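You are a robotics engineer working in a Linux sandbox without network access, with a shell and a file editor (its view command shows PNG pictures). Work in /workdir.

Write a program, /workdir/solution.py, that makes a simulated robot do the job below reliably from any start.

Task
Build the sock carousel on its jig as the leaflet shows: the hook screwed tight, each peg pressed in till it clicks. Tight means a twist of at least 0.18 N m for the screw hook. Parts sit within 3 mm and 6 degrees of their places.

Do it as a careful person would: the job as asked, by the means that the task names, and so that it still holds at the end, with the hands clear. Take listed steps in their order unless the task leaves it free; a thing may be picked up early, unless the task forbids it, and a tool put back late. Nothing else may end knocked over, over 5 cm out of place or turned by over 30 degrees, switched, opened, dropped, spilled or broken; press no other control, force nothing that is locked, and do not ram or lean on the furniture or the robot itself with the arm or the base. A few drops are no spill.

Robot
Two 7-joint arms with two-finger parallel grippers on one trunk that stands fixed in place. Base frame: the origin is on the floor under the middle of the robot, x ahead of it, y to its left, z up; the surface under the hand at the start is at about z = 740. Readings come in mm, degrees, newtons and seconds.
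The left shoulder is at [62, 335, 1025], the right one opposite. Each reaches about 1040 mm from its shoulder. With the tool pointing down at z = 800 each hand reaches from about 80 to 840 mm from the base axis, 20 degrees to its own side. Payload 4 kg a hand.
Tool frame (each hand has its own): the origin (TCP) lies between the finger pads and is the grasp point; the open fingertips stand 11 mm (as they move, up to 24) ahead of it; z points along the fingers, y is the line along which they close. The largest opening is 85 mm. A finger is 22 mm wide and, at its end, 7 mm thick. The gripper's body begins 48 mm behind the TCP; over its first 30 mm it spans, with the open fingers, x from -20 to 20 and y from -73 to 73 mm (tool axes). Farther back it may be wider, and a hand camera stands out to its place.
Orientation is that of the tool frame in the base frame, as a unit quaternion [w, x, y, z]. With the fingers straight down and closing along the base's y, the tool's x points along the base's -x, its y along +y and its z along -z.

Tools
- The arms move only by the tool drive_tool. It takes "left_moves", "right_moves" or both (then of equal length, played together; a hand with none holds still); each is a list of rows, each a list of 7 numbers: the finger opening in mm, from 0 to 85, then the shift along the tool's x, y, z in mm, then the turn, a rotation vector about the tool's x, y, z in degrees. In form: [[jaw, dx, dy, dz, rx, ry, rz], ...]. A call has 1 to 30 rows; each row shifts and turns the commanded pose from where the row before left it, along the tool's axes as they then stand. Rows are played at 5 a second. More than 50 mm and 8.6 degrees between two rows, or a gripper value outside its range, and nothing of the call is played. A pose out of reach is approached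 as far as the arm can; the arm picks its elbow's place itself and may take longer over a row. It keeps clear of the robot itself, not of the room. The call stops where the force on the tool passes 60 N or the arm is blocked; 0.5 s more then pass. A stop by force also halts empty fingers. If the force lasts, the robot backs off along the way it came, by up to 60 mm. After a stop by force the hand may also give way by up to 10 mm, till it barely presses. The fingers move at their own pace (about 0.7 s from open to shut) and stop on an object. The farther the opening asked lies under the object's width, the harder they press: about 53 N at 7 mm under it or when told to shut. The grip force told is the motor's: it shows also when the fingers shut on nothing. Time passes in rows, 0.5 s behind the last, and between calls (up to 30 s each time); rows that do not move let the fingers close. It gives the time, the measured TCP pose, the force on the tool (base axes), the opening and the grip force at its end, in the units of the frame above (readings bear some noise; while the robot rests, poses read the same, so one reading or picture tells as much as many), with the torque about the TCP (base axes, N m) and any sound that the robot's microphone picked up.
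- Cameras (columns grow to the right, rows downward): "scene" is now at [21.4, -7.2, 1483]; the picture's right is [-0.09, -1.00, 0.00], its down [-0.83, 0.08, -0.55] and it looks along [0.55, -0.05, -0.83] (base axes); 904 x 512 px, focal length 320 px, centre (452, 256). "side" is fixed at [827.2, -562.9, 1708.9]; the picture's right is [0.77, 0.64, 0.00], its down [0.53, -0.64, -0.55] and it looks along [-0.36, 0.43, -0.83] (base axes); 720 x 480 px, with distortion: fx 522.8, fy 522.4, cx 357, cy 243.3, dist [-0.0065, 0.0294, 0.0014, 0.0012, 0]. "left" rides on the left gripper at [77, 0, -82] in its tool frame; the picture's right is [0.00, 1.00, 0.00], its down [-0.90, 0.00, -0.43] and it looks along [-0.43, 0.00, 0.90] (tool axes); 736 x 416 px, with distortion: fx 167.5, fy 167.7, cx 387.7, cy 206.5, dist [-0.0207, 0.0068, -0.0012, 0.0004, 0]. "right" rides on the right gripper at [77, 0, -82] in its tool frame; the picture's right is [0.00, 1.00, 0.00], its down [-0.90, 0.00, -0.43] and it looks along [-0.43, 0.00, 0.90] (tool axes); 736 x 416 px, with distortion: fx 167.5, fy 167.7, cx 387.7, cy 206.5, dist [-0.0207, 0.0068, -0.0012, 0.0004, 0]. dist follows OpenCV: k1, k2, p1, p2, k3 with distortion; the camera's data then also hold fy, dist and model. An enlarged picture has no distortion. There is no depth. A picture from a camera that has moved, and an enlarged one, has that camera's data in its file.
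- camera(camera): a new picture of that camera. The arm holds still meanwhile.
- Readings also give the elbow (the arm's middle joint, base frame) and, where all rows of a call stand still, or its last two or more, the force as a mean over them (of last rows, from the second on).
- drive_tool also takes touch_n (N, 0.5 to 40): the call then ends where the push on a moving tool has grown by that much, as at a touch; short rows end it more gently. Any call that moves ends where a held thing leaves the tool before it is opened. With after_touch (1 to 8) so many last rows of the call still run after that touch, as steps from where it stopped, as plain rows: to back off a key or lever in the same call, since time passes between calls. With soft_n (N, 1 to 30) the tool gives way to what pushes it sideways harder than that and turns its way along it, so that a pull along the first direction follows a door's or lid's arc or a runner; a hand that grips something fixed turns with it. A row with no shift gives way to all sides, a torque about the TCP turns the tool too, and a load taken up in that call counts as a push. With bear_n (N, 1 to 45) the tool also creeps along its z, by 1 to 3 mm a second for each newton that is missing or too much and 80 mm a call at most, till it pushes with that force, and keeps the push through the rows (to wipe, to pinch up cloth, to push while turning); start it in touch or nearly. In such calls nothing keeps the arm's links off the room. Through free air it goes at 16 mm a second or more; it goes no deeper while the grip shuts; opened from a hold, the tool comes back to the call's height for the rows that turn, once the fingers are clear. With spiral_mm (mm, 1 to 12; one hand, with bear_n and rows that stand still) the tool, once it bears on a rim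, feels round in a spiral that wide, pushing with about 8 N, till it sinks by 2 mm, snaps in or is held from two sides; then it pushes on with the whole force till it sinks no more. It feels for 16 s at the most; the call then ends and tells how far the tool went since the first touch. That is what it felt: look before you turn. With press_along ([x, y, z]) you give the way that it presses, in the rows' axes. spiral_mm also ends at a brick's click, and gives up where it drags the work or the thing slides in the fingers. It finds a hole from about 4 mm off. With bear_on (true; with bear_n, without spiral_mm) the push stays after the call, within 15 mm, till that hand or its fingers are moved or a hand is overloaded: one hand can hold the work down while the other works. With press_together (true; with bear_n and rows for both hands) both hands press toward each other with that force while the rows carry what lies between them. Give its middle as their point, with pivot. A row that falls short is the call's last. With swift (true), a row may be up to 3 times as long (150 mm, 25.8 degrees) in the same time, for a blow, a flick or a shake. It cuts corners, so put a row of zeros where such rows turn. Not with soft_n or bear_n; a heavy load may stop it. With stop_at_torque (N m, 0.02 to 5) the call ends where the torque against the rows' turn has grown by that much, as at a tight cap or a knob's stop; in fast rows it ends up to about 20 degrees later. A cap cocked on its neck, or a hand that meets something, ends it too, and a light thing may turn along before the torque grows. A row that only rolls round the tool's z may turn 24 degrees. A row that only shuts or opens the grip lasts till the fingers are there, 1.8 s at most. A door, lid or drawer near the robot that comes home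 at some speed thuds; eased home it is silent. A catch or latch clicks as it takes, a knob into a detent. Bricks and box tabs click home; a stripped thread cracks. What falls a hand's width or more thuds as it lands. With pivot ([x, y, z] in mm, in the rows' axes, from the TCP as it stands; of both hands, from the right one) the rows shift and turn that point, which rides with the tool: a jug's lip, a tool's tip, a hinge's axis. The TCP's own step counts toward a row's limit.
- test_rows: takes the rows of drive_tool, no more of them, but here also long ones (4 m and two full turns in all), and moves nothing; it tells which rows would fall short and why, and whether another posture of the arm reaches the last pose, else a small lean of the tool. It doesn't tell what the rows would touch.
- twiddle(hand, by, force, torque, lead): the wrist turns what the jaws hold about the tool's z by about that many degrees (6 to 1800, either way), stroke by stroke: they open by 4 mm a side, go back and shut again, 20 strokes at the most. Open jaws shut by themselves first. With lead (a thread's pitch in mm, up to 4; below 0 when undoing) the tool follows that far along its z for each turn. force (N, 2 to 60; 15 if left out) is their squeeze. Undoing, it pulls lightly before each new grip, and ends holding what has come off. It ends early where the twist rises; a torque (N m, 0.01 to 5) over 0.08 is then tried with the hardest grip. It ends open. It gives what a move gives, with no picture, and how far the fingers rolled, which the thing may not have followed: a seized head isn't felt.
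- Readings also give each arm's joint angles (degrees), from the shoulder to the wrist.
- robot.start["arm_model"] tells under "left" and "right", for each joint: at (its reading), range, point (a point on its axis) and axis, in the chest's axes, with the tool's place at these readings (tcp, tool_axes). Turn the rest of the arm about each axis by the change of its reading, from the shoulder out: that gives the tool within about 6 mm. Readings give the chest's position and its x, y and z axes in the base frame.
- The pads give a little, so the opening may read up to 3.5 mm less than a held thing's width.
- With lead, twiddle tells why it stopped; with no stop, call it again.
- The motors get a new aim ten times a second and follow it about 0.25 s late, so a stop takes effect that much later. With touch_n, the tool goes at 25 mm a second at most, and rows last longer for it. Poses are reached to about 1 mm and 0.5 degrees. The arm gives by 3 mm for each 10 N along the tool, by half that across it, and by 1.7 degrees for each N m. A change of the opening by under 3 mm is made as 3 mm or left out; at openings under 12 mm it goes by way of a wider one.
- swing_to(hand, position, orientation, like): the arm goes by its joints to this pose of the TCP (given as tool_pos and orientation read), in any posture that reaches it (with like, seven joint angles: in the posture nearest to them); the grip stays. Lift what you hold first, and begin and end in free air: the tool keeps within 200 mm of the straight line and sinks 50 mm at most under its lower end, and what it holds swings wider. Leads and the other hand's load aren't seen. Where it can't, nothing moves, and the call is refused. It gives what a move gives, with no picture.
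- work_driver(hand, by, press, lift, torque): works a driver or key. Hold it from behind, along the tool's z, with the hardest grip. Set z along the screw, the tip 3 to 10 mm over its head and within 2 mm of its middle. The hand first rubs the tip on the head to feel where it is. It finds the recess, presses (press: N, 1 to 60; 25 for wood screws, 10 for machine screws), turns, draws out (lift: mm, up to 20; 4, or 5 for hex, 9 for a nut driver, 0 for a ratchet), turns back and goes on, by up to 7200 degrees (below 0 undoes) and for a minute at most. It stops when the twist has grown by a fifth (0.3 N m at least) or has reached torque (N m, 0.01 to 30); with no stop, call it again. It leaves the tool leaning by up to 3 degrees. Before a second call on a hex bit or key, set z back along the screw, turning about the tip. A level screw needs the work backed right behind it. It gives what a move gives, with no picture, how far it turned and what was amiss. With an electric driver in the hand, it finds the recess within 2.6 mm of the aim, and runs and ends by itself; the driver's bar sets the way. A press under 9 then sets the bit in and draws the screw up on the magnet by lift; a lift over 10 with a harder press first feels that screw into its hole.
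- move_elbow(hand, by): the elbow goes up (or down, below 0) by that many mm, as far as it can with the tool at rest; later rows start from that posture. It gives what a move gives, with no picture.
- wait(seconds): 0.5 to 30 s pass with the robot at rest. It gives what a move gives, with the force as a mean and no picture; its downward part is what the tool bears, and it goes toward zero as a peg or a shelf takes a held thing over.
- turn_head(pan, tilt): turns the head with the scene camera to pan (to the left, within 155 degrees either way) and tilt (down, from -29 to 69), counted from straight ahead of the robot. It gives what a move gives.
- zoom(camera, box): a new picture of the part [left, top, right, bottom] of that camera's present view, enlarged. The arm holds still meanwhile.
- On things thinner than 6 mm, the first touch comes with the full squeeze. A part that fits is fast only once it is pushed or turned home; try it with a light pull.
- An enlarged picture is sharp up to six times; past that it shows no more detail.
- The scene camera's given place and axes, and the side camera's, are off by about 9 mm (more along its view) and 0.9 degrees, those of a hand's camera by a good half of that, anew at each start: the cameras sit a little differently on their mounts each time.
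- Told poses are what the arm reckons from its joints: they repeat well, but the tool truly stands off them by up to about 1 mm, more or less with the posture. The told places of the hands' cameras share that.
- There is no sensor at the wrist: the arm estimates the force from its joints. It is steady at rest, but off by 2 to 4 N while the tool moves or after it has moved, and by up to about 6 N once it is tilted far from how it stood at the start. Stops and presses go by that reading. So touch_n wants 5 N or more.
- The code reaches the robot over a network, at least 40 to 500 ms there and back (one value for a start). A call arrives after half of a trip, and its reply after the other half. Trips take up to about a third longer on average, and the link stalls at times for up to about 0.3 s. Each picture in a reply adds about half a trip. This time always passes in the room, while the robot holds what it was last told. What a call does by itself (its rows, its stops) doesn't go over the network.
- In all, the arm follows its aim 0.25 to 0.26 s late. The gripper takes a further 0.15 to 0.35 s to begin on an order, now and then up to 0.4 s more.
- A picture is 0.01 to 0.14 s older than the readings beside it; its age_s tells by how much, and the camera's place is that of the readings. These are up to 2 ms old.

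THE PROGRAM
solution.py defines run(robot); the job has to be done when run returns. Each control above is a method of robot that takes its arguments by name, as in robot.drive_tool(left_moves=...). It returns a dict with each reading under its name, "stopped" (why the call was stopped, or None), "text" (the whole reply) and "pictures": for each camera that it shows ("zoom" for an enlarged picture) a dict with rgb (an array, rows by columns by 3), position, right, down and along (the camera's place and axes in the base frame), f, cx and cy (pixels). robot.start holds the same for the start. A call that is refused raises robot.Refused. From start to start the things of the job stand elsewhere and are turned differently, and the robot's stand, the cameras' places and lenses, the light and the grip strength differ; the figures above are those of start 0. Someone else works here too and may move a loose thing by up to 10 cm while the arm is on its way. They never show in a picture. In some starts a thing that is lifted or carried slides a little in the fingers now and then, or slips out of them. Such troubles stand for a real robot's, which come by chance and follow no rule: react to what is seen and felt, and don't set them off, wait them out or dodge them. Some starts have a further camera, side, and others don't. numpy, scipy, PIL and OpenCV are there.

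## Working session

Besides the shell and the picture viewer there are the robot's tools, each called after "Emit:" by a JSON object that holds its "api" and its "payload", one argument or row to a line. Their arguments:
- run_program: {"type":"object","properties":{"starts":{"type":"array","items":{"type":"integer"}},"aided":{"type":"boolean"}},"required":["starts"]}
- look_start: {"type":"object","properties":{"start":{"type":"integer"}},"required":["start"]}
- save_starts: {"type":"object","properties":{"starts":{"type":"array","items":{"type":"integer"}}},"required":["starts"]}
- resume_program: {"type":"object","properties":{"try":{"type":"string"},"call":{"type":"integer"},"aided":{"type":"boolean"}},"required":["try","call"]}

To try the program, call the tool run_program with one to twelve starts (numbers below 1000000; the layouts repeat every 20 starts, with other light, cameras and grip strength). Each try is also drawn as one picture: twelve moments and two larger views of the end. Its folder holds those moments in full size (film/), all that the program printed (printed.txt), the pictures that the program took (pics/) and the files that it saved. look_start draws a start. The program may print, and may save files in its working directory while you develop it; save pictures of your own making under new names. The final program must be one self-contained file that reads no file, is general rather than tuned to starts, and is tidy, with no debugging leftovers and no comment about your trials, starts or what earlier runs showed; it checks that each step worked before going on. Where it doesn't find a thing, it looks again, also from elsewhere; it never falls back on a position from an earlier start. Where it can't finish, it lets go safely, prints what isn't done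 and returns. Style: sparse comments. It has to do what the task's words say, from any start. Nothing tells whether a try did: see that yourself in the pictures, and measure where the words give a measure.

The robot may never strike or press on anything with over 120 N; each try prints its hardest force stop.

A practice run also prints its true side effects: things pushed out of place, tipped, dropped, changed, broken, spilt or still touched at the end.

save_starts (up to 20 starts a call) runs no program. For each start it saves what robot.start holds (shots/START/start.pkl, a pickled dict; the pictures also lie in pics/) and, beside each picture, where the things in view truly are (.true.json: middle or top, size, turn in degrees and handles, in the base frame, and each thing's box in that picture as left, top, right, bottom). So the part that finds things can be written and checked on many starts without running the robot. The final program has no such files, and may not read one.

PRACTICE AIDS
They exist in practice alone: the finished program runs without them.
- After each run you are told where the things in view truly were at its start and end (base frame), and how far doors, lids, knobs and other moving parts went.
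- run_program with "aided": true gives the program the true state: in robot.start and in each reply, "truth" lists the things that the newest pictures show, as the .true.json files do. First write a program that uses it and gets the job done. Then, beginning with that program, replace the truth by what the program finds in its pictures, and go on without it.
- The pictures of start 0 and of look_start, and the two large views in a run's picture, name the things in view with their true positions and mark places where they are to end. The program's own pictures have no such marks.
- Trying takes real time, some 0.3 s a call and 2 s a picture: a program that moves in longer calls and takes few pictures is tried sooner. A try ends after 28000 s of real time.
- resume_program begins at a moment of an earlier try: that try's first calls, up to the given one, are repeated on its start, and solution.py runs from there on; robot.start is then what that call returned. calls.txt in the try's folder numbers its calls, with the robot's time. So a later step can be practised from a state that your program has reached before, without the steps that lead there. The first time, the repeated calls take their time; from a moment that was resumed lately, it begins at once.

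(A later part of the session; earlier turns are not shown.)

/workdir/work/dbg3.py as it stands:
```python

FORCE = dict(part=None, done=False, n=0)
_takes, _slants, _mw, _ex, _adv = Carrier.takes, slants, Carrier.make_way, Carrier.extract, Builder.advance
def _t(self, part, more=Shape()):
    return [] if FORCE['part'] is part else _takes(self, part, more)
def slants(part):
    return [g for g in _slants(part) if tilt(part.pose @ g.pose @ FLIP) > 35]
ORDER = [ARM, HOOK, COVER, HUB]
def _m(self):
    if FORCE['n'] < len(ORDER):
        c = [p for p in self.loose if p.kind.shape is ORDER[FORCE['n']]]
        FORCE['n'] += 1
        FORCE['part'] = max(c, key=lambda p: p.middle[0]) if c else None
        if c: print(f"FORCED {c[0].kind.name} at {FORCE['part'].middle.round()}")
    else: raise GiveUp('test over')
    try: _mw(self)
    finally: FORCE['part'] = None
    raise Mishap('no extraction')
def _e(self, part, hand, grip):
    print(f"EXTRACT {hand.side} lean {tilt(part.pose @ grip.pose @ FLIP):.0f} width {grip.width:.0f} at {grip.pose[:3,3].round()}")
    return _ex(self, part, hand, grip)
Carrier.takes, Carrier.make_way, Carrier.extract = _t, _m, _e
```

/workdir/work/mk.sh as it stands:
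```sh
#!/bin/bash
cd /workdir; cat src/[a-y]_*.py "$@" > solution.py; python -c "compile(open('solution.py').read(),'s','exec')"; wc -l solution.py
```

```bash
cd /workdir && sed -n 400,780p src/h_job.py
```

```text
        hand.jaw = jaw
        if not self.travel(hand, outside, tool):
            raise Mishap(f"the {hand.side} hand can't get at the {part.kind.name} that way")
        hand.go(tool, step=5, touch_n=8)
        if apart(hand.pose, tool)[0] < 5:
            hand.grip(0)
        if not hand.go(outside, step=5, touch_n=12):
            hand.grip(jaw)
            hand.go(outside, step=5, touch_n=12)
        if hand.jaw or hand.gap < 4:
            raise Mishap(f"the {part.kind.name} didn't come out")
        self.loose.remove(part)
        hand.part, hand.hold, hand.misses = part, Grip(grip.pose, hand.gap), MISSES
        self.set_down(hand)

    def make_way(self):
        """Moves parts that are hemmed in, and those that the carousel's arms would hem in."""
        for part in self.loose:
            if (part.stray or part.lie) and not easiest(self.takes(part)):
                if found := way_in(self.hands, part, self.room(self.hands[0], part)):
                    self.extract(part, *found)
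                    raise Mishap(f"the {part.kind.name} may have shifted in the fingers")
                if part.lie:
                    raise Mishap(f"the {part.kind.name} seems to lie against something", part.middle)
        arms = Shape()
        for seat in self.seats:
            if seat.kind.shape is ARM and not seat.filled:
                arms.add(ARM, self.jig @ seat.place, False)
        for part in [part for part in self.loose if part.lie and arms.solids]:
            if not easiest(self.takes(part, arms)) and easiest(self.takes(part)):
                self.set_down(self.fetch(lambda: (part, easiest(self.takes(part)))))

    def pass_on(self, giver, seat):
        """Gives the part to the other hand, in a grip that suits the seat. False where there is none."""
        taker, part = self.other(giver), giver.part
        plan, _ = self.best_pass(part.kind, giver, giver.hold, self.seat_stances(taker, seat, seat.kind.grips))
        if plan is None:
            return False
        grip, (opening, jaw), pose = plan
        for hand, tool, back in ((giver, pose @ giver.hold.pose, 0), (taker, pose @ grip.pose, BACK)):
            if not self.travel(hand, tool @ shift(z=-back), tool @ shift(z=back - BACK), alone=hand is giver):
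                hand.failed.append(tool)
                raise Blocked(f"the hands can't meet to pass the {part.kind.name}")
            taker.jaw = jaw
        self.check_held(giver)
        pose = giver.pose @ inv(giver.bias) @ inv(giver.hold.pose)
        view = taker.look(apply(pose, part.kind.shape.cloud)).behind(gripper_shape(giver.gap).moved(giver.pose))
        pose, share = fit([view.keyed(part.kind.colour)], part.kind.shape, pose, (3, 3, 3, 2, 2, 2), (8, 6, *FINE))
        tool = pose @ grip.pose @ taker.bias
        if share < 0.35:
            taker.failed.append(tool)
            raise Blocked(f"the {taker.side} camera doesn't show the {part.kind.name} clearly")
        near = taker.go(tool @ shift(z=10 - BACK)) and taker.go(tool, step=6, touch_n=8)
        if near:
            taker.grip(0)
        if not near or abs(taker.gap - grip.width) > 4:
            taker.release(jaw)
            taker.failed.append(tool)
            raise Mishap(f"the {taker.side} hand can't take the {part.kind.name}")
        taker.part, taker.hold, taker.misses = part, Grip(grip.pose, grip.width), 0
        giver.release(opening)
        giver.go(giver.aim @ shift(z=-BACK), step=12)
        self.park(giver)
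        self.check_held(taker)
        return True


class Builder(Carrier):
    """Builds the parts in."""

    def locate(self, seat, stance):
        """The part's pose in the seat, corrected by a look at what carries it."""
        hand, goal, base = stance.hand, stance.pose, seat.base
        shape, T = (base.kind.shape, hand.jig @ base.place) if base else (JIG, hand.jig)
        views = [hand.look(apply(T, shape.cloud))]
        if base:
            views = self.masked(views, base)
        if len(views[0].visible(shape, T)[0]) < 40:
            return goal
        spread = (2, 2, 0, 0, 0, 0 if shape is COVER else 3)
        share, found = best_near(lambda U: fit(views, shape, U, spread)[::-1], T, 3.5)
        if share < 0.4:
            hand.failed.append(stance.tool)
            raise Mishap(f"the place for the {seat.kind.name} doesn't look as it should")
        if seat.kind.shape is ARM:
            pin = apply(goal, (-66, 0, 0))
            return shift(*apply(found @ inv(T), pin) - pin) @ goal
        return found @ inv(T) @ goal

    def insert(self, hand, seat, stance):
        """Lowers the held part into the seat, trying a little to each side where it catches."""
        kind = seat.kind
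        self.approach(stance)
        offsets, limit = 0.8 * np.array([(0, 0), (0, 0), (0, 1), (0, -1), (1, 0), (-1, 0)]), kind.slack
        if kind.shape is HOOK:
            offsets, limit = 2.2 * offsets[:, ::-1], THREAD + 3 * hand.misses
        for dx, dy in offsets:
            self.check_held(hand)
            goal = self.locate(seat, stance)
            tool = goal @ shift(dx, dy) @ hand.hold.pose @ hand.bias
            hand.go(shift(z=stance.hover) @ tool @ inv(hand.pose) @ hand.aim, step=10)
            hand.settle(shift(z=kind.entry + 2) @ tool)
            hand.go(shift(z=-kind.entry - (3 if kind.shape is PEG else 5)) @ hand.aim,
                    step=max(1.5, kind.entry / 27), touch_n=7)
            height = (hand.pose - tool)[2, 3]
            if height < limit:
                return goal
            hand.rise(stance.hover - height, 6)
            hand.aim = hand.pose
        hand.misses += 1
        hand.failed.append(stance.tool)
        raise Mishap(f"the {kind.name} doesn't go in")

    def inspect(self, hand, seat, goal):
        if not sits(self.masked([hand.look(apply(goal, seat.kind.shape.cloud))], seat), seat.kind, goal):
            raise Mishap(f"the {seat.kind.name} doesn't seem to sit in its place")

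    def fill(self, wanted, parts=None):
        """Brings a part to the wanted seat, or else to one like it, passing it on where that helps."""
        hand = self.holder() or self.fetch(partial(self.plan_pick, wanted, parts))
        for seat in self.like(wanted) if hand.misses < MISSES else ():
            options = self.seat_stances(hand, seat, [hand.hold])
            if seat.kind.shape is HOOK:     # the first stroke needs the wrist's whole range
                options = [stance for stance in options if 115 < hand.posture(stance.tool)[2] < 150]
            if stance := easiest(options):
                return self.put(hand, seat, stance)
            if self.pass_on(hand, seat):
                return
        self.set_down(hand)

    def put(self, hand, seat, stance):
        clicks = hand.clicks
        goal = self.insert(hand, seat, stance)
        if seat.kind.shape is HOOK:
            return self.screw(hand, seat, True)
        hand.release(stance.jaw)
        hand.rise(45)
        self.inspect(hand, seat, goal)
        seat.fill(True)
        seat.done |= hand.clicks > clicks

    def fit_hook(self, seat):
        """Puts the hook on the stud and screws it down, or goes on where it already stands there."""
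        for part in self.loose:
            T = inv(self.jig @ seat.place) @ part.pose
            if part.kind is seat.kind and np.hypot(*T[:2, 3]) < 5 and tilt(T) < 8 and abs(T[2, 3]) < 12:
                part.pose = self.jig @ seat.place @ shift(*T[:3, 3]) @ turn(z=heading(T))
                hand = self.grasp(lambda: (part, easiest(t for t in self.takes(part) if t.grip in RING_GRIPS)))
                return self.screw(hand, seat, T[2, 3] > 6)
        self.fill(seat)

    def twist(self, hand, angle, drop=0.0, **options):
        """Rolls the tool about its axis; clockwise from above is positive."""
        start, n = hand.aim, int(np.ceil(abs(angle) / (12 if options else 22.5)))
        return hand.go(*[start @ shift(z=drop * k / n) @ turn(z=angle * k / n) for k in range(1, n + 1)],
                       spin=24, **options)

    def regrip(self, hand, low):
        """Takes the hook's ring anew, by half turns, with the wrist's roll just above `low`."""
        part, back = hand.part, (hand.posture(hand.aim)[2] - low) // 180 * 180
        if back:
            hand.release(62)
            self.twist(hand, back)
            hand.grip(0)
            hand.part, hand.hold.pose = part, hand.hold.pose @ turn(z=back)
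            hand.check_hold()

    def tighten(self, hand):
        """Tightens the snug hook with the hub in the middle of its play on the key.

        Turning back drags the hub to one end of the play; a push keeps it in the middle afterward.
        """
        def must(moved):
            if not moved:
                raise Mishap("the hand was stopped while it turned the hook")

        self.regrip(hand, -115)
        must(self.twist(hand, -78) and self.twist(hand, 3.8))
        hand.pause()
        slack, unloaded = hand.read("torque")[2], hand.force[2]
        must(hand.go(hand.aim @ shift(z=10), step=3))
        depth = 10 * PUSH / np.clip(hand.force[2] - unloaded, 13, PUSH)
        must(hand.go(hand.aim @ shift(z=depth - 10), step=3) and self.twist(hand, 40))
        for _ in range(18):
            must(self.twist(hand, 4))
            hand.pause()
            if tight := hand.read("torque")[2] - slack > TIGHT:
                self.twist(hand, -3)
                break
        hand.rise(depth, 6)
        return tight

    def screw(self, hand, seat, fresh):
        """Screws the hook, which the hand holds on the stud, down till it is tight."""
        try:
            if fresh:
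                hand.go(hand.aim @ shift(z=4.5), step=1.5)
                self.twist(hand, hand.posture(hand.aim)[2] + 95, 3)
            for _ in range(18):
                self.regrip(hand, -20)
                free = self.twist(hand, hand.posture(hand.aim)[2] + 95, 0.7, stop_at_torque=0.3)
                if not free and self.tighten(hand):
                    break
            else:
                raise Mishap("the hook doesn't get tight")
            yaw = heading(inv(hand.jig) @ hand.pose @ inv(hand.hold.pose))
        finally:
            hand.release(40)
            hand.rise(70)
        seat.place = shift(z=seat.place[2, 3]) @ turn(z=yaw)
        self.inspect(hand, seat, hand.jig @ seat.place)
        seat.fill(True)

    def press(self, seats):
        """Presses pegs home with shut fingertips. Of two, each hand holds the carousel down for the other."""
        options = [[stance for hand in self.hands
                    for stance in stances(hand, [hand.jig @ seat.place], THUMBS, self.room(hand, seat), 25)]
                   for seat in seats]
        chosen, _ = cheapest((sum(s.strain for s in group), partial(crowding, group), group)
                             for group in product(*options) if len({s.hand for s in group}) == len(group))
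        if chosen is None:
            raise Mishap(f"a {seats[0].kind.name} can't be reached to press it")
        hands, tops = [stance.hand for stance in chosen], {}
        for seat, stance, hand in zip(seats, chosen, hands):
            hand.jaw = 0.0
            self.approach(stance, alone=not tops)
            tops[hand] = self.locate(seat, stance) @ stance.grip.pose @ hand.bias
        for hand in hands:
            hand.go(shift(z=5) @ tops[hand] @ inv(hand.pose) @ hand.aim, step=6)
            hand.pause()
        unloaded = {hand: hand.force for hand in hands}
        pressing = [hand for hand, seat in zip(hands, seats) if not seat.done]
        due, full = self.clicks + len(pressing), set()
        self.together(hands, -10)
        for hand in pressing * 2:       # a click may come from the other hand's peg
            if self.clicks < due and hand not in full and self.push(hand, unloaded[hand], tops[hand]):
                full.add(hand)
        for seat in seats:
            seat.done |= self.clicks >= due or (seat.forced and len(full) == len(pressing))
            seat.forced |= len(full) == len(pressing)
        self.together(hands, 40)
        if not all(seat.done for seat in seats):
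            for stance in chosen:
                stance.hand.failed.append(stance.tool)
            raise Mishap(f"a {seats[0].kind.name} didn't click")

    @property
    def clicks(self):
        return sum(hand.clicks for hand in self.hands)

    def push(self, hand, unloaded, top):
        """Pushes a peg till a click. True where, with none, it bore more than any catch needs."""
        start, clicks, force = hand.aim, hand.clicks, np.zeros(3)
        while hand.clicks == clicks and force[2] < 49 and (start - hand.aim)[2, 3] < 45:
            if not hand.go(shift(*np.clip(force[:2] / 5, -1, 1), -3 if force[2] < 40 else -1.5) @ hand.aim):
                break
            hand.pause()
            force = hand.force - unloaded
        on_top = abs((hand.pose - top)[2, 3]) < 7
        hand.go(start, step=5)
        return on_top and force[2] > 45 and hand.clicks == clicks

    def together(self, hands, height):
        """Moves the hands up or down at once."""
        moves = {}
        for hand in hands:
            moves[f"{hand.side}_moves"], aims = hand.rows([shift(z=height * k / 6) @ hand.aim for k in range(1, 7)])
            hand.aim = aims[-1]
        reply = self.robot.drive_tool(**moves)
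        hands[0].clicks += clicks_in(reply)
        for hand in hands:
            hand.reply = reply
        if reply["stopped"]:
            raise Mishap("the hands were stopped at the pegs")

    def advance(self):
        """Takes the next step of the leaflet, the seats farthest from the pegs' hand first."""
        kind = next(seat.kind for seat in self.seats if not seat.done)
        shoulder = self.hands[int(self.rest[1, 3] < self.jig[1, 3])].shoulder
        todo = sorted((seat for seat in self.seats if seat.kind is kind and not seat.done),
                      key=lambda seat: -np.linalg.norm((self.jig @ seat.place)[:3, 3] - shoulder))
        empty, holder = [seat for seat in todo if not seat.filled], self.holder()
        if holder and (holder.part.kind is not kind or not empty):
            self.set_down(holder)
        elif kind.shape is HOOK:
            self.fit_hook(todo[0])
        elif holder or kind.shape is not PEG:
            self.fill(empty[0])
        elif not todo[0].filled:
            self.fill_slot(*todo)
        elif kind is KINDS["red"]:
            self.press(todo[:1])
        else:
            pegs = [seat for seat in self.seats if seat.kind.shape is PEG and seat.done]
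            self.press([todo[0], min(pegs, key=lambda seat: seat.place[:2, 3] @ todo[0].place[:2, 3])])

    def fill_slot(self, far, *nearer):
        """A peg for a slot that is hard to serve goes by way of a near one, where the other hand takes it."""
        def suited(parts, seat):
            gives = self.gives(seat)
            costs = [direct(self.takes(part), gives)[1] for part in parts]
            least = min(costs, default=np.inf)
            return least, [part for part, cost in zip(parts, costs) if cost <= max(least, EASY)]

        pegs = [part for part in self.loose if part.kind is far.kind]
        pegs = [part for part in pegs if part.stray] or pegs
        straight, best = suited(pegs, far)
        for near in nearer[::-1] if straight > EASY else ():
            part = Part(near.kind, self.jig @ near.place)
            was, near.filled = near.filled, False
            if suited([part], far)[0] < straight - 1:
                if was:
                    self.loose.append(part)
                    return self.fill(far, [part])
                cost, parts = suited(pegs, near)
                if cost < EASY:
                    return self.fill(near, parts)
            near.filled = was
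        return self.fill(far, best)

    def withdraw(self):
        """Takes both hands out of the way, wherever they were stopped."""
        for hand in sorted(self.hands, key=lambda hand: bool(hand.part)):
            hand.pause()
            hand.aim = hand.pose
            hand.check_hold()
            if hand.pose[2, 3] < 1000:
                away = shift(z=40) @ hand.aim if hand.part else hand.aim @ shift(z=-BACK)
                hand.go(hand.within_reach(away), step=5, touch_n=12)
        for hand in sorted(self.hands, key=lambda hand: bool(hand.part)):
            self.park(hand)
            if not hand.part and hand.gap < 80:
                hand.grip(85)

    def build(self):
        astray, lost, best, attempts = True, True, 0, 0
        while not all(seat.done for seat in self.seats):
            progress = sum(seat.filled + seat.done for seat in self.seats)
            if progress > best:
                best, attempts, self.doubted = progress, 0, []
                for hand in self.hands:
                    hand.failed = []
            attempts += 1
            if attempts > PATIENCE:
                raise GiveUp("one step failed again and again")
            try:
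                if astray:
                    self.withdraw()
                if lost:
                    self.survey()
                    if not self.holder():
                        self.make_way()
                astray = lost = False
                self.advance()
            except (Mishap, self.robot.Refused) as mishap:
                print(f"Trying again: {mishap}.")
                astray, lost = True, lost or not isinstance(mishap, Blocked)
                if getattr(mishap, "spot", None) is not None:
                    self.doubted.append(mishap.spot)

    def finish(self):
        """Sets down what is still held and takes the hands away."""
        for _ in range(4):
            try:
                self.withdraw()
                if not self.holder():
                    return
                self.set_down(self.holder())
            except (Mishap, GiveUp, self.robot.Refused) as mishap:
                print(f"Clearing up: {mishap}.")
```

```bash
cd /workdir && cp -r src bak/src_055 && work/mk.sh work/dbg2.py work/dbg3.py && python work/undef.py | tail -20
```

```text
2370 solution.py
unused local back in add
unused local side in edges
unused local r in edges
unused local step in gripper_cloud
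unused local middle in stray_pose
unused local x in overhead
unused local y in overhead
unused local now in open_seats
unused local last in open_seats
unused local grips in takes
unused local ends in plan_pick
unused local start in twist
unused local gives in suited
unused local si0 in _wrap
unused globals {'os', '_adv'}
unused methods []
long lines [2194, 2200, 2208, 2215, 2230, 2231, 2233, 2237, 2244, 2250, 2253, 2254, 2259, 2264, 2267, 2272, 2274, 2282, 2286, 2287, 2296, 2314, 2319, 2328, 2339, 2368]
```

Emit:
{"api": "run_program", "payload": {
  "starts": [338,311,314],
  "aided": true
}}

```text
start 338: the program ran to its end; ended at 584 s after 399 calls; force stops 0; side effects: none; picture: runs/055_start338/film.png
truly, at the start (base frame, mm): carousel hub middle [503.0, -330.0, 763.0], turned -110.0 degrees; carousel arm middle [527.0, 431.0, 746.0], turned 72.0 degrees; carousel arm middle [651.0, 370.0, 746.0], turned 94.0 degrees; carousel arm middle [455.0, 384.0, 746.0], turned 94.0 degrees; carousel arm middle [769.0, 315.0, 746.0], turned -105.0 degrees; hub cover middle [804.0, 27.0, 745.0], turned -165.0 degrees; red hanging peg middle [586.0, -174.0, 787.0], turned -90.0 degrees; yellow hanging peg middle [646.0, -224.0, 787.0], turned -90.0 degrees; red hanging peg middle [646.0, -274.0, 787.0], turned -90.0 degrees; yellow hanging peg middle [586.0, -324.0, 787.0], turned -90.0 degrees; red hanging peg middle [586.0, -224.0, 787.0], turned -90.0 degrees; yellow hanging peg middle [646.0, -174.0, 787.0], turned -90.0 degrees; red hanging peg middle [586.0, -274.0, 787.0], turned -90.0 degrees; yellow hanging peg middle [646.0, -324.0, 787.0], turned -90.0 degrees; screw hook middle [774.0, -162.0, 751.0], turned 66.0 degrees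; peg rest middle [616.0, -249.0, 775.0], turned -90.0 degrees
truly, at the end (base frame, mm): carousel hub middle [806.0, 685.0, 763.0], turned -27.0 degrees; carousel arm middle [527.0, 431.0, 746.0], turned 72.0 degrees; carousel arm middle [651.0, 370.0, 746.0], turned 94.0 degrees; carousel arm middle [455.0, 384.0, 746.0], turned 94.0 degrees; carousel arm middle [666.0, 599.0, 746.0], turned 147.0 degrees; hub cover middle [810.0, 38.0, 745.0], turned -170.0 degrees; red hanging peg middle [586.0, -174.0, 787.0], turned -90.0 degrees; yellow hanging peg middle [646.0, -224.0, 787.0], turned -90.0 degrees; red hanging peg middle [646.0, -274.0, 787.0], turned -90.0 degrees; yellow hanging peg middle [586.0, -324.0, 787.0], turned -90.0 degrees; red hanging peg middle [586.0, -224.0, 787.0], turned -90.0 degrees; yellow hanging peg middle [646.0, -174.0, 787.0], turned -90.0 degrees; red hanging peg middle [586.0, -274.0, 787.0], turned -90.0 degrees; yellow hanging peg middle [646.0, -324.0, 787.0], turned -90.0 degrees; screw hook middle [800.0, 426.0, 751.0], turned 118.0 degrees; peg rest middle [616.0, -249.0, 775.0], turned -90.0 degrees
[65] FORCED arm at [769. 311. 746.]
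[65] EXTRACT left lean 39 width 21 at [-50.  -1.  28.]
[76] Trying again: the arm may have shifted in the fingers.
[119] FORCED hook at [ 772. -164.  750.]
[119] EXTRACT left lean 39 width 31 at [10. 15. -1.]
[129] Trying again: the hook may have shifted in the fingers.
[172] FORCED cover at [804.  25. 745.]
[172] EXTRACT right lean 39 width 51 at [-15. -26.  27.]
[181] Trying again: the cover didn't come out.
[224] FORCED hub at [ 501. -330.  755.]
[224] EXTRACT left lean 39 width 51 at [22. 27. 27.]
[234] Trying again: the hub may have shifted in the fingers.
[395] Stopped: test over. Not done: hub, arm, arm, arm, arm, cover, hook, red peg, red peg, red peg, red peg, yellow peg, yellow peg, yellow peg, yellow peg
[399] real 488s robot 583.6 calls 399 views 98

start 311: the program ran to its end; ended at 1258 s after 782 calls; force stops 0; side effects: none; picture: runs/055_start311/film.png
truly, at the start (base frame, mm): carousel hub middle [693.0, -17.0, 763.0], turned 108.0 degrees; carousel arm middle [558.0, 374.0, 746.0], turned 54.0 degrees; carousel arm middle [380.0, 366.0, 746.0], turned 56.0 degrees; carousel arm middle [703.0, 269.0, 746.0], turned 102.0 degrees; carousel arm middle [565.0, 150.0, 746.0], turned -11.0 degrees; hub cover middle [562.0, -502.0, 745.0], turned 9.0 degrees; red hanging peg middle [498.0, -178.0, 787.0], turned -91.0 degrees; yellow hanging peg middle [557.0, -229.0, 787.0], turned -91.0 degrees; red hanging peg middle [556.0, -279.0, 787.0], turned -91.0 degrees; yellow hanging peg middle [495.0, -328.0, 787.0], turned -91.0 degrees; red hanging peg middle [497.0, -228.0, 787.0], turned -91.0 degrees; yellow hanging peg middle [558.0, -179.0, 787.0], turned -91.0 degrees; red hanging peg middle [496.0, -278.0, 787.0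], turned -91.0 degrees; yellow hanging peg middle [555.0, -329.0, 787.0], turned -91.0 degrees; screw hook middle [429.0, -496.0, 751.0], turned -39.0 degrees; peg rest middle [527.0, -253.0, 775.0], turned -91.0 degrees
truly, at the end (base frame, mm): carousel hub middle [463.0, 0.0, 833.0], turned 138.0 degrees; carousel arm middle [403.0, -61.0, 828.0], turned -135.0 degrees; carousel arm middle [524.0, 61.0, 828.0], turned 44.0 degrees; carousel arm middle [524.0, -61.0, 828.0], turned -46.0 degrees; carousel arm middle [402.0, 61.0, 828.0], turned 134.0 degrees; hub cover middle [463.0, 1.0, 839.0], turned 130.0 degrees; red hanging peg middle [400.0, -63.0, 811.0], turned -136.0 degrees; yellow hanging peg middle [364.0, 101.0, 811.0], turned -47.0 degrees; red hanging peg middle [527.0, 64.0, 811.0], turned 43.0 degrees; yellow hanging peg middle [563.0, -101.0, 811.0], turned -48.0 degrees; red hanging peg middle [400.0, 64.0, 811.0], turned -46.0 degrees; yellow hanging peg middle [363.0, -100.0, 811.0], turned 44.0 degrees; red hanging peg middle [527.0, -64.0, 811.0], turned -48.0 degrees; yellow hanging peg middle [564.0, 100.0, 811.0], turned 44.0 degrees; screw hook middle [463.0, 0.0, 885.0], turned -112.0 degrees; peg rest middle [527.0, -253.0, 775.0], turned -91.0 degrees
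[64] FORCED arm at [704. 273. 746.]
[64] EXTRACT left lean 39 width 22 at [-38.   0.  28.]
[74] Trying again: the arm may have shifted in the fingers.
[117] FORCED hook at [ 430. -495.  750.]
[117] EXTRACT right lean 39 width 34 at [-5. 11. 10.]
[124] Trying again: the right hand can't get there that way.
[766] The carousel is built.
[776] real 1593s robot 1258.3 calls 776 views 149

start 314: the program ran to its end; ended at 608 s after 355 calls; force stops 0; side effects: none; picture: runs/055_start314/film.png
truly, at the start (base frame, mm): carousel hub middle [664.0, -112.0, 763.0], turned 61.0 degrees; carousel arm middle [690.0, 215.0, 746.0], turned 151.0 degrees; carousel arm middle [490.0, 307.0, 746.0], turned -119.0 degrees; carousel arm middle [588.0, 382.0, 746.0], turned -81.0 degrees; carousel arm middle [660.0, 369.0, 746.0], turned 100.0 degrees; hub cover middle [714.0, 0.0, 745.0], turned 89.0 degrees; red hanging peg middle [478.0, -146.0, 787.0], turned -79.0 degrees; yellow hanging peg middle [547.0, -183.0, 787.0], turned -79.0 degrees; red hanging peg middle [557.0, -232.0, 787.0], turned -79.0 degrees; yellow hanging peg middle [508.0, -293.0, 787.0], turned -79.0 degrees; red hanging peg middle [488.0, -195.0, 787.0], turned -79.0 degrees; yellow hanging peg middle [537.0, -134.0, 787.0], turned -79.0 degrees; red hanging peg middle [498.0, -244.0, 787.0], turned -79.0 degrees; yellow hanging peg middle [567.0, -281.0, 787.0], turned -79.0 degrees; screw hook middle [667.0, -287.0, 751.0], turned 162.0 degrees; peg rest middle [523.0, -213.0, 775.0], turned -79.0 degrees
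truly, at the end (base frame, mm): carousel hub middle [655.0, -444.0, 763.0], turned 0.0 degrees; carousel arm middle [562.0, 637.0, 746.0], turned -145.0 degrees; carousel arm middle [490.0, 307.0, 746.0], turned -119.0 degrees; carousel arm middle [588.0, 382.0, 746.0], turned -81.0 degrees; carousel arm middle [660.0, 369.0, 746.0], turned 100.0 degrees; hub cover middle [729.0, -11.0, 745.0], turned 78.0 degrees; red hanging peg middle [478.0, -146.0, 787.0], turned -79.0 degrees; yellow hanging peg middle [547.0, -183.0, 787.0], turned -79.0 degrees; red hanging peg middle [557.0, -232.0, 787.0], turned -79.0 degrees; yellow hanging peg middle [508.0, -293.0, 787.0], turned -79.0 degrees; red hanging peg middle [488.0, -195.0, 787.0], turned -79.0 degrees; yellow hanging peg middle [537.0, -134.0, 787.0], turned -79.0 degrees; red hanging peg middle [498.0, -244.0, 787.0], turned -79.0 degrees; yellow hanging peg middle [567.0, -281.0, 787.0], turned -79.0 degrees; screw hook middle [467.0, -495.0, 751.0], turned 128.0 degrees; peg rest middle [523.0, -213.0, 775.0], turned -79.0 degrees
[64] FORCED arm at [688. 216. 746.]
[64] EXTRACT left lean 39 width 22 at [34.  0. 28.]
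[74] Trying again: the arm may have shifted in the fingers.
[135] FORCED hook at [ 666. -290.  750.]
[135] EXTRACT right lean 39 width 47 at [-10.  11.  23.]
[147] Trying again: the hook may have tipped over.
[208] FORCED cover at [714.  -0. 745.]
[208] EXTRACT left lean 39 width 52 at [-18.  19.  27.]
[215] Trying again: the cover didn't come out.
[277] FORCED hub at [ 663. -113.  755.]
[277] EXTRACT right lean 39 width 55 at [11.  0. 27.]
[289] Trying again: the hub may have shifted in the fingers.
[350] Stopped: test over. Not done: hub, arm, arm, arm, arm, cover, hook, red peg, red peg, red peg, red peg, yellow peg, yellow peg, yellow peg, yellow peg
[355] real 472s robot 608.3 calls 355 views 86
```

```bash
cd /workdir && work/mk.sh && cat src/a_geo.py src/b_parts.py
```

```text
2186 solution.py
"""Builds the sock carousel: hub, four arms, cover, hook, red pegs, yellow pegs.

Lengths are mm, angles degrees. A pose is a 4x4 matrix in the base frame.
"""
from copy import copy
from functools import cache, cached_property, partial
from itertools import islice, product

import cv2
import numpy as np
from scipy import ndimage
from scipy.optimize import linear_sum_assignment
from scipy.spatial.transform import Rotation

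TABLE = 740.0


# ---------------------------------------------------------------- poses

def shift(x=0.0, y=0.0, z=0.0):
    T = np.eye(4)
    T[:3, 3] = x, y, z
    return T


def turn(x=0.0, y=0.0, z=0.0):
    T = np.eye(4)
    T[:3, :3] = Rotation.from_rotvec([x, y, z], degrees=True).as_matrix()
    return T


def nudge(v):
    return shift(*v[:3]) @ turn(*v[3:])


def inv(T):
    return np.linalg.inv(T)


def apply(T, P):
    return np.asarray(P, float) @ T[:3, :3].T + T[:3, 3]


def rotvec(T):
    return Rotation.from_matrix(T[:3, :3]).as_rotvec(degrees=True)


def heading(T):
    return np.degrees(np.arctan2(T[1, 0], T[0, 0]))


def tilt(T):
    return np.degrees(np.arccos(np.clip(T[2, 2], -1, 1)))


def wrap(a, period=360.0):
    return (a + period / 2) % period - period / 2


def ramp(value, low, high):
    return np.clip((value - low) / (high - low), 0, 1)


def unit(v):
    return v / np.maximum(np.linalg.norm(v, axis=-1, keepdims=True), 1e-9)


def apart(A, B):
    return np.linalg.norm(A[:3, 3] - B[:3, 3]), np.linalg.norm(rotvec(inv(A) @ B))


FLIP = turn(y=180)


def downward(x, y, z, yaw=0.0):
    """A tool pose with the fingers down and the camera looking toward `yaw`."""
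    return shift(x, y, z) @ turn(z=yaw) @ FLIP


def between(A, B, extra=0.0):
    """Tool poses from A to B, one row apart, turning `extra` degrees more than the shortest way."""
    ends = []
    for T in (A, B):
        lean = unit(np.cross([0, 0, -1], T[:3, 2])) * tilt(T @ FLIP)
        ends.append(np.r_[T[:3, 3], lean, heading(turn(*-lean) @ T @ FLIP)])
    way = ends[1] - ends[0]
    way[6] = wrap(way[6]) + extra
    n = int(max(np.linalg.norm(way[:3]) / 42, np.linalg.norm(way[3:]) / 7.8) + 0.99)
    steps = [ends[0] + way * k / n for k in range(1, n + 1)]
    return [nudge(v[:6]) @ turn(z=v[6]) @ FLIP for v in steps]


# ---------------------------------------------------------------- shapes

class Shape:
    """Edges to be seen, tubes whose outline is seen, and convex solids that hide things.

    `detail` is the share of the real thing's edges that the shape holds. `marks` are points that tell
    the two sides of a teal thing apart, each followed by 1 where it is bare and 0 where it has a label.
    """

    def __init__(self, step=1.5, detail=0.85):
        self.step, self.detail = step, detail
        self.points, self.tangents = np.zeros((0, 3)), np.zeros((0, 3))
        self.cores, self.axes, self.radii = np.zeros((0, 3)), np.zeros((0, 3)), np.zeros(0)
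        self.solids, self.corners, self.marks = [], [], np.zeros((0, 4))

    def _along(self, a, b):
        a, b = np.array(a, float), np.array(b, float)
        n = int(np.linalg.norm(b - a) / self.step + 0.37) + 1
        return a + np.outer((np.arange(n) + 1) / (n + 1), b - a), np.tile(unit(b - a), (n, 1))

    def _edge(self, points, tangents):
        self.points = np.vstack([self.points, points])
        self.tangents = np.vstack([self.tangents, tangents])

    def line(self, a, b):
        self._edge(*self._along(a, b))

    def rectangle(self, x0, x1, y0, y1, z):
        corners = [(x0, y0, z), (x1, y0, z), (x1, y1, z), (x0, y1, z)]
        for k in range(4):
            self.line(corners[k - 1], corners[k])

    def arc(self, x, y, z, r, start=0.0, end=360.0):
        n = max(8, int(np.radians(end - start) * r / self.step + 0.37))
        a = np.radians(start + (end - start) * (np.arange(n) + 0.5) / n)
        c, s = np.cos(a), np.sin(a)
        self._edge(np.c_[x + r * c, y + r * s, z + 0 * a], np.c_[-s, c, 0 * a])

    def tube(self, a, b, r):
        cores, axes = self._along(a, b)
        self.cores = np.vstack([self.cores, cores])
        self.axes = np.vstack([self.axes, axes])
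        self.radii = np.r_[self.radii, np.full(len(cores), r)]

    def prism(self, outline, z0, z1):
        a = np.array(outline, float)
        e = np.roll(a, -1, 0) - a
        n = unit(np.c_[e[:, 1], -e[:, 0], 0 * e[:, 0]])
        sides = np.c_[n, -(n[:, :2] * a).sum(1)]
        self.solids.append(np.vstack([sides, [0, 0, 1, -z1], [0, 0, -1, z0]]))
        self.corners.append(np.array([(x, y, z) for x, y in outline for z in (z0, z1)], float))

    def block(self, x0, x1, y0, y1, z0, z1):
        self.prism([(x0, y0), (x1, y0), (x1, y1), (x0, y1)], z0, z1)

    def drum(self, x, y, r, z0, z1, sides=16):
        a = np.arange(sides) * 2 * np.pi / sides
        self.prism(np.c_[x + r * np.cos(a), y + r * np.sin(a)], z0, z1)

    def box(self, x0, x1, y0, y1, z0, z1, foot=True):
        self.block(x0, x1, y0, y1, z0, z1)
        self.rectangle(x0, x1, y0, y1, z1)
        if foot:
            self.rectangle(x0, x1, y0, y1, z0)
        for x in (x0, x1):
            for y in (y0, y1):
                self.line((x, y, z0), (x, y, z1))

    def cylinder(self, x, y, r, z0, z1, foot=True):
        self.drum(x, y, r, z0, z1, 24 if r > 10 else 8)
        self.arc(x, y, z1, r)
        if foot:
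            self.arc(x, y, z0, r)
        self.tube((x, y, z0), (x, y, z1), r)

    def add(self, other, T=np.eye(4), edges=True):
        if edges:
            self._edge(apply(T, other.points), other.tangents @ T[:3, :3].T)
            self.cores = np.vstack([self.cores, apply(T, other.cores)])
            self.axes = np.vstack([self.axes, other.axes @ T[:3, :3].T])
            self.radii = np.r_[self.radii, other.radii]
            self.marks = np.vstack([self.marks, np.c_[apply(T, other.marks[:, :3]), other.marks[:, 3]]])
        back = inv(T)
        self.solids += [planes @ back for planes in other.solids]
        self.corners += [apply(T, corners) for corners in other.corners]
        return self

    def moved(self, T):
        return Shape(detail=self.detail).add(self, T)

    def edges(self, eye):
        ray = eye - self.cores
        ray -= self.axes * (ray * self.axes).sum(1, keepdims=True)
        sine = (self.radii / np.maximum(np.linalg.norm(ray, axis=1), self.radii + 0.1))[:, None]
        ray = unit(ray)
        side = np.cross(self.axes, ray) * np.sqrt(1 - sine ** 2)
        r = self.radii[:, None]
        rims = [self.cores + r * (ray * sine + s * side) for s in (1, -1)]
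        return np.vstack([self.points, *rims]), np.vstack([self.tangents, self.axes, self.axes])

    def depth(self, eye, rays, margin=0.0):
        """How far each ray, of unit length, goes before it meets a solid."""
        first = np.full(len(rays), np.inf)
        for planes, corners in zip(self.solids, self.corners):
            cone = unit(corners - eye)
            axis = unit(cone.sum(0))
            width = (cone @ axis).min()
            near = np.flatnonzero(rays @ axis > (width - 0.002 if width > 0 else -1))
            if len(near):
                rate = rays[near] @ planes[:, :3].T
                rate[np.abs(rate) < 1e-9] = 1e-9
                t = (margin - planes[:, :3] @ eye - planes[:, 3]) / rate
                enter = np.where(rate < 0, t, 0).max(1)
                enter[enter >= np.where(rate >= 0, t, np.inf).min(1)] = np.inf
                first[near] = np.minimum(first[near], enter)
        return first

    def hides(self, eye, points, margin=-0.3):
        return self.depth(eye, unit(points - eye), margin) < np.linalg.norm(points - eye, axis=1)

    def outline(self, project, size):
        """The solids as a mask, given a projection of points to pixels."""
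        mask = np.zeros(size[::-1], np.uint8)
        for corners in self.corners:
            pixels = np.clip(project(corners), -4000, 4000)
            cv2.fillConvexPoly(mask, cv2.convexHull(np.round(pixels * 8).astype(np.int32)), 1, cv2.LINE_8, 3)
        return mask

    def clearance(self, points, most=40.0):
        """About how far each point stands off the solids."""
        gaps = np.full(len(points), most)
        low, high = points.min(0) - most, points.max(0) + most
        for planes, corners in zip(self.solids, self.corners):
            if (corners.max(0) > low).all() and (corners.min(0) < high).all():
                gaps = np.minimum(gaps, (planes[:, :3] @ points.T + planes[:, 3:]).max(0))
        return gaps

    @cached_property
    def cloud(self):
        return np.vstack([*self.corners, self.points[::8]])


# ---------------------------------------------------------------- the kit and the gripper

def jig_shape():
    """Origin on the table under the key, x toward one of the forks."""
    s = Shape(3).add(board_shape(), turn(z=45))
    post, fork, screw = Shape(1.5), Shape(2), Shape()
    post.cylinder(0, 0, 22, 12, 69.6)
    post.block(-8, 8, -8, 8, 70, 76)
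    post.rectangle(-8, 8, -8, 8, 69.8)
    post.rectangle(-7, 7, -7, 7, 77)
    fork.block(109.6, 123.2, -17.9, 17.9, 12, 82)
    fork.rectangle(109.6, 123.2, -17.9, 17.9, 12)
    for x in (109.6, 123.2):
        fork.line((x, -11, 82.1), (x, 11, 82.1))
    for side in (1, -1):
        y0, y1 = sorted((14 * side, 17.9 * side))
        fork.block(109.6, 123.2, y0, y1, 82, 89.6)
        fork.rectangle(109.6, 123.2, y0, y1, 89.6)
        for x in (109.6, 123.2):
            fork.line((x, 17.9 * side, 12), (x, 17.9 * side, 89.6))
    screw.arc(100.3, 0, 12.5, 4.5)
    for k in range(4):
        s.add(fork, turn(z=90 * k)).add(screw, turn(z=90 * k + 45))
    return s.add(post)


def board_shape():
    s = Shape(3)
    s.box(-119.8, 119.8, -119.8, 119.8, 0, 12, foot=False)
    return s


def hub_shape():
    s, quarter = Shape(1.2), Shape(1.2)
    s.cylinder(0, 0, 29.1, -2, 10, foot=False)
    s.arc(0, 0, 0, 29.1)
    s.box(-9.7, 9.7, -9.7, 9.7, 10, 21.5)
    s.drum(0, 0, 4, 21.5, 44.4, 8)
    s.tube((0, 0, 21.5), (0, 0, 44.4), 4)
    s.arc(0, 0, 45.3, 3)
    corners = [(10.9, 10.9), (26.8, 10.9), (10.9, 26.8)]
    quarter.prism([*corners[:2], (20.4, 20.4), corners[2]], 10, 21.4)
    for z in (10, 21.4):
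        for end in corners[1:]:
            quarter.line((*corners[0], z), (*end, z))
    for corner in corners:
        quarter.line((*corner, 10), (*corner, 21.4))
    quarter.arc(0, 0, 21.4, 28.9, 22, 68)
    quarter.drum(20.1, 0, 2.7, 10, 17.8, 8)
    quarter.tube((20.1, 0, 10), (20.1, 0, 17.8), 2.75)
    quarter.arc(20.1, 0, 18.8, 2.2)
    for k in range(4):
        s.add(quarter, turn(z=90 * k))
    return Shape().add(s, shift(z=2))


def arm_shape():
    """Origin under the middle, x from the pin hole toward the tip."""
    s = Shape(1.5)
    s.box(-74.9, 74.9, -9.9, 9.9, 0, 12)
    s.rectangle(-52.2, -16, -2.05, 2.05, 12)
    s.marks = np.array([(x, 0, z, z == 0) for x in range(-49, -18, 2) for z in (0, 12)], float)
    for z in (0, 12):
        s.arc(-66, 0, z, 3.17)
        for x in SLOTS.values():
            s.rectangle(x - 10.5, x + 10.5, -5.2, 5.2, z)
    return s


def cover_shape():
    s = Shape(1.5)
    s.cylinder(0, 0, 29, 0, 10)
    s.arc(0, 0, 0, 4.5)
    s.arc(0, 0, 10, 4.5)
    return s


def hook_shape():
    """Origin under the nut, the ring in the x-z plane."""
    s = Shape(1.2, 0.35)
    s.cylinder(0, 0, 14.5, 0, 17.5)
    s.drum(0, 0, 12, 17.5, 19.2)
    s.arc(0, 0, 19.2, 12.1)
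    s.drum(0, 0, 2.5, 19, 34, 6)
    path = [(0, 0, 20.5), (0, 0, 34)]
    path += [(20.3 * np.cos(a), 0, 58 + 20.3 * np.sin(a)) for a in np.radians(np.linspace(-44, 188, 14))]
    for a, b in zip(path, path[1:]):
        s.tube(a, b, 3.3)
    for x, _, z in path[1:]:
        s.block(x - 2.2, x + 2.2, -2.2, 2.2, z - 2.2, z + 2.2)
    return s


def peg_head_shape():
    """Origin under the head, x along it; its edges are rounded."""
    s, r = Shape(1.0, 0.5), 1.8
    x, y, z0, z1 = 14 - r, 7 - r, r, 14 - r
    s.block(-14, 14, -y, y, z0, z1)
    s.block(-x, x, -7, 7, z0, z1)
    s.block(-x, x, -y, y, 0, 14)
    s.block(-13.3, 13.3, -6.3, 6.3, 0.7, 13.3)
    for a in (1, -1):
        for z in (z0, z1):
            s.tube((-x, a * y, z), (x, a * y, z), r)
            s.tube((a * x, -y, z), (a * x, y, z), r)
        for b in (1, -1):
            s.tube((a * x, b * y, z0), (a * x, b * y, z1), r)
    return s


def peg_shape():
    s, legs, face = peg_head_shape(), Shape(), Shape(1.5)
    s.block(-9.4, 9.4, -4.4, 4.4, -13, 0)
    s.rectangle(-3.5, 3.5, -4.4, 4.4, -59.6)
    legs.prism([(-9.5, -15), (-3.8, -59.6), (3.8, -59.6), (9.5, -15)], -4.4, 4.4)
    lines = [[(9.4, 0), (9.4, -13), (1.6, -13), (1.6, -29)], [(0, -44), (2.2, -47.5), (0, -51)],
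             [(2.4, -31), (6.3, -15), (9.5, -15), (5.7, -52), (3.5, -59.6)]]
    for line, side in product(lines, (1, -1)):
        for (x0, z0), (x1, z1) in zip(line, line[1:]):
            face.line((side * x0, z0, 0), (side * x1, z1, 0))
    face.arc(0, -34, 0, 2.3)
    return s.add(legs.add(face, shift(z=4.4)).add(face, shift(z=-4.4)), turn(x=90))


def rest_shape():
    s = Shape(3)
    s.block(-110, 110, -55, 55, 0, 70)
    s.rectangle(-110, 110, -55, 55, 70)
    return s


def leaflet_shape():
    """Origin on the table in the middle of the front edge, x toward the back."""
    s, side = Shape(5), Shape()
    side.prism([(0, 0), (195, 0), (124, 266)], -210, 210)
    s.line((0, -210, 0), (0, 210, 0))
    for y in (-210, 210):
        s.line((0, y, 0), (124, y, 266))
    return s.add(side, turn(x=90))


def finger_reach(gap):
    """How far the fingertips stand ahead of the TCP."""
    return min(24.2, -32.4 + np.sqrt(57.15 ** 2 - (gap / 2 - 5.3) ** 2))


def gripper_boxes(gap):
    """The two pads first, then the knuckles, the body, the camera and the wrist."""
    tip, y = finger_reach(gap), gap / 2
    finger = [(-11, 11, y, y + 9, tip - 37, tip), (-19, 19, y - 2, y + 22, tip - 58, tip - 37),
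              (-19, 19, 0, y / 2 + 47, -62, tip - 58)]
    boxes = [(x0, x1, *sorted((side * y0, side * y1)), z0, z1)
             for x0, x1, y0, y1, z0, z1 in finger for side in (1, -1)]
    return boxes + [(-20, 20, -65 - y / 4, 65 + y / 4, -95, -54), (64, 100, -15, 15, -118, -80),
                    (-55, 38, -38, 38, -125, -82), (-45, 80, -46, 46, -168, -125), (-45, 45, -45, 45, -310, -168)]


@cache
def gripper_shape(gap, camera=True):
    s = Shape()
    for box in gripper_boxes(gap)[:None if camera else 7]:
        s.block(*box)
    return s


@cache
def gripper_cloud(gap):
    """Points on the gripper, and the room that each needs."""
    points, needs = [], []
    for k, box in enumerate(gripper_boxes(gap)):
        low, high = np.reshape(box, (3, 2)).T
        step = 7 if k < 2 else 13 if k < 8 else 24
        grid = np.stack(np.meshgrid(*[np.linspace(a, b, int((b - a) / step) + 2) for a, b in zip(low, high)]), -1)
        points.append(grid[((grid == low) | (grid == high)).any(-1)])
        needs.append(np.full(len(points[-1]), 1.5 if k < 2 else 4.0 if k < 6 else 7.0))
    return np.vstack(points), np.concatenate(needs)


SLOTS = {"red": 4.2, "yellow": 56.1}
JIG, HUB, ARM, COVER, HOOK = jig_shape(), hub_shape(), arm_shape(), cover_shape(), hook_shape()
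HEAD, PEG, REST, LEAFLET = peg_head_shape(), peg_shape(), rest_shape(), leaflet_shape()
HOLES = [shift(x, y, 70) for x in (-75, -25, 25, 75) for y in (-30, 30)]
CAMERA = shift(77, 0, -82) @ turn(z=90) @ turn(x=-25.55)
```

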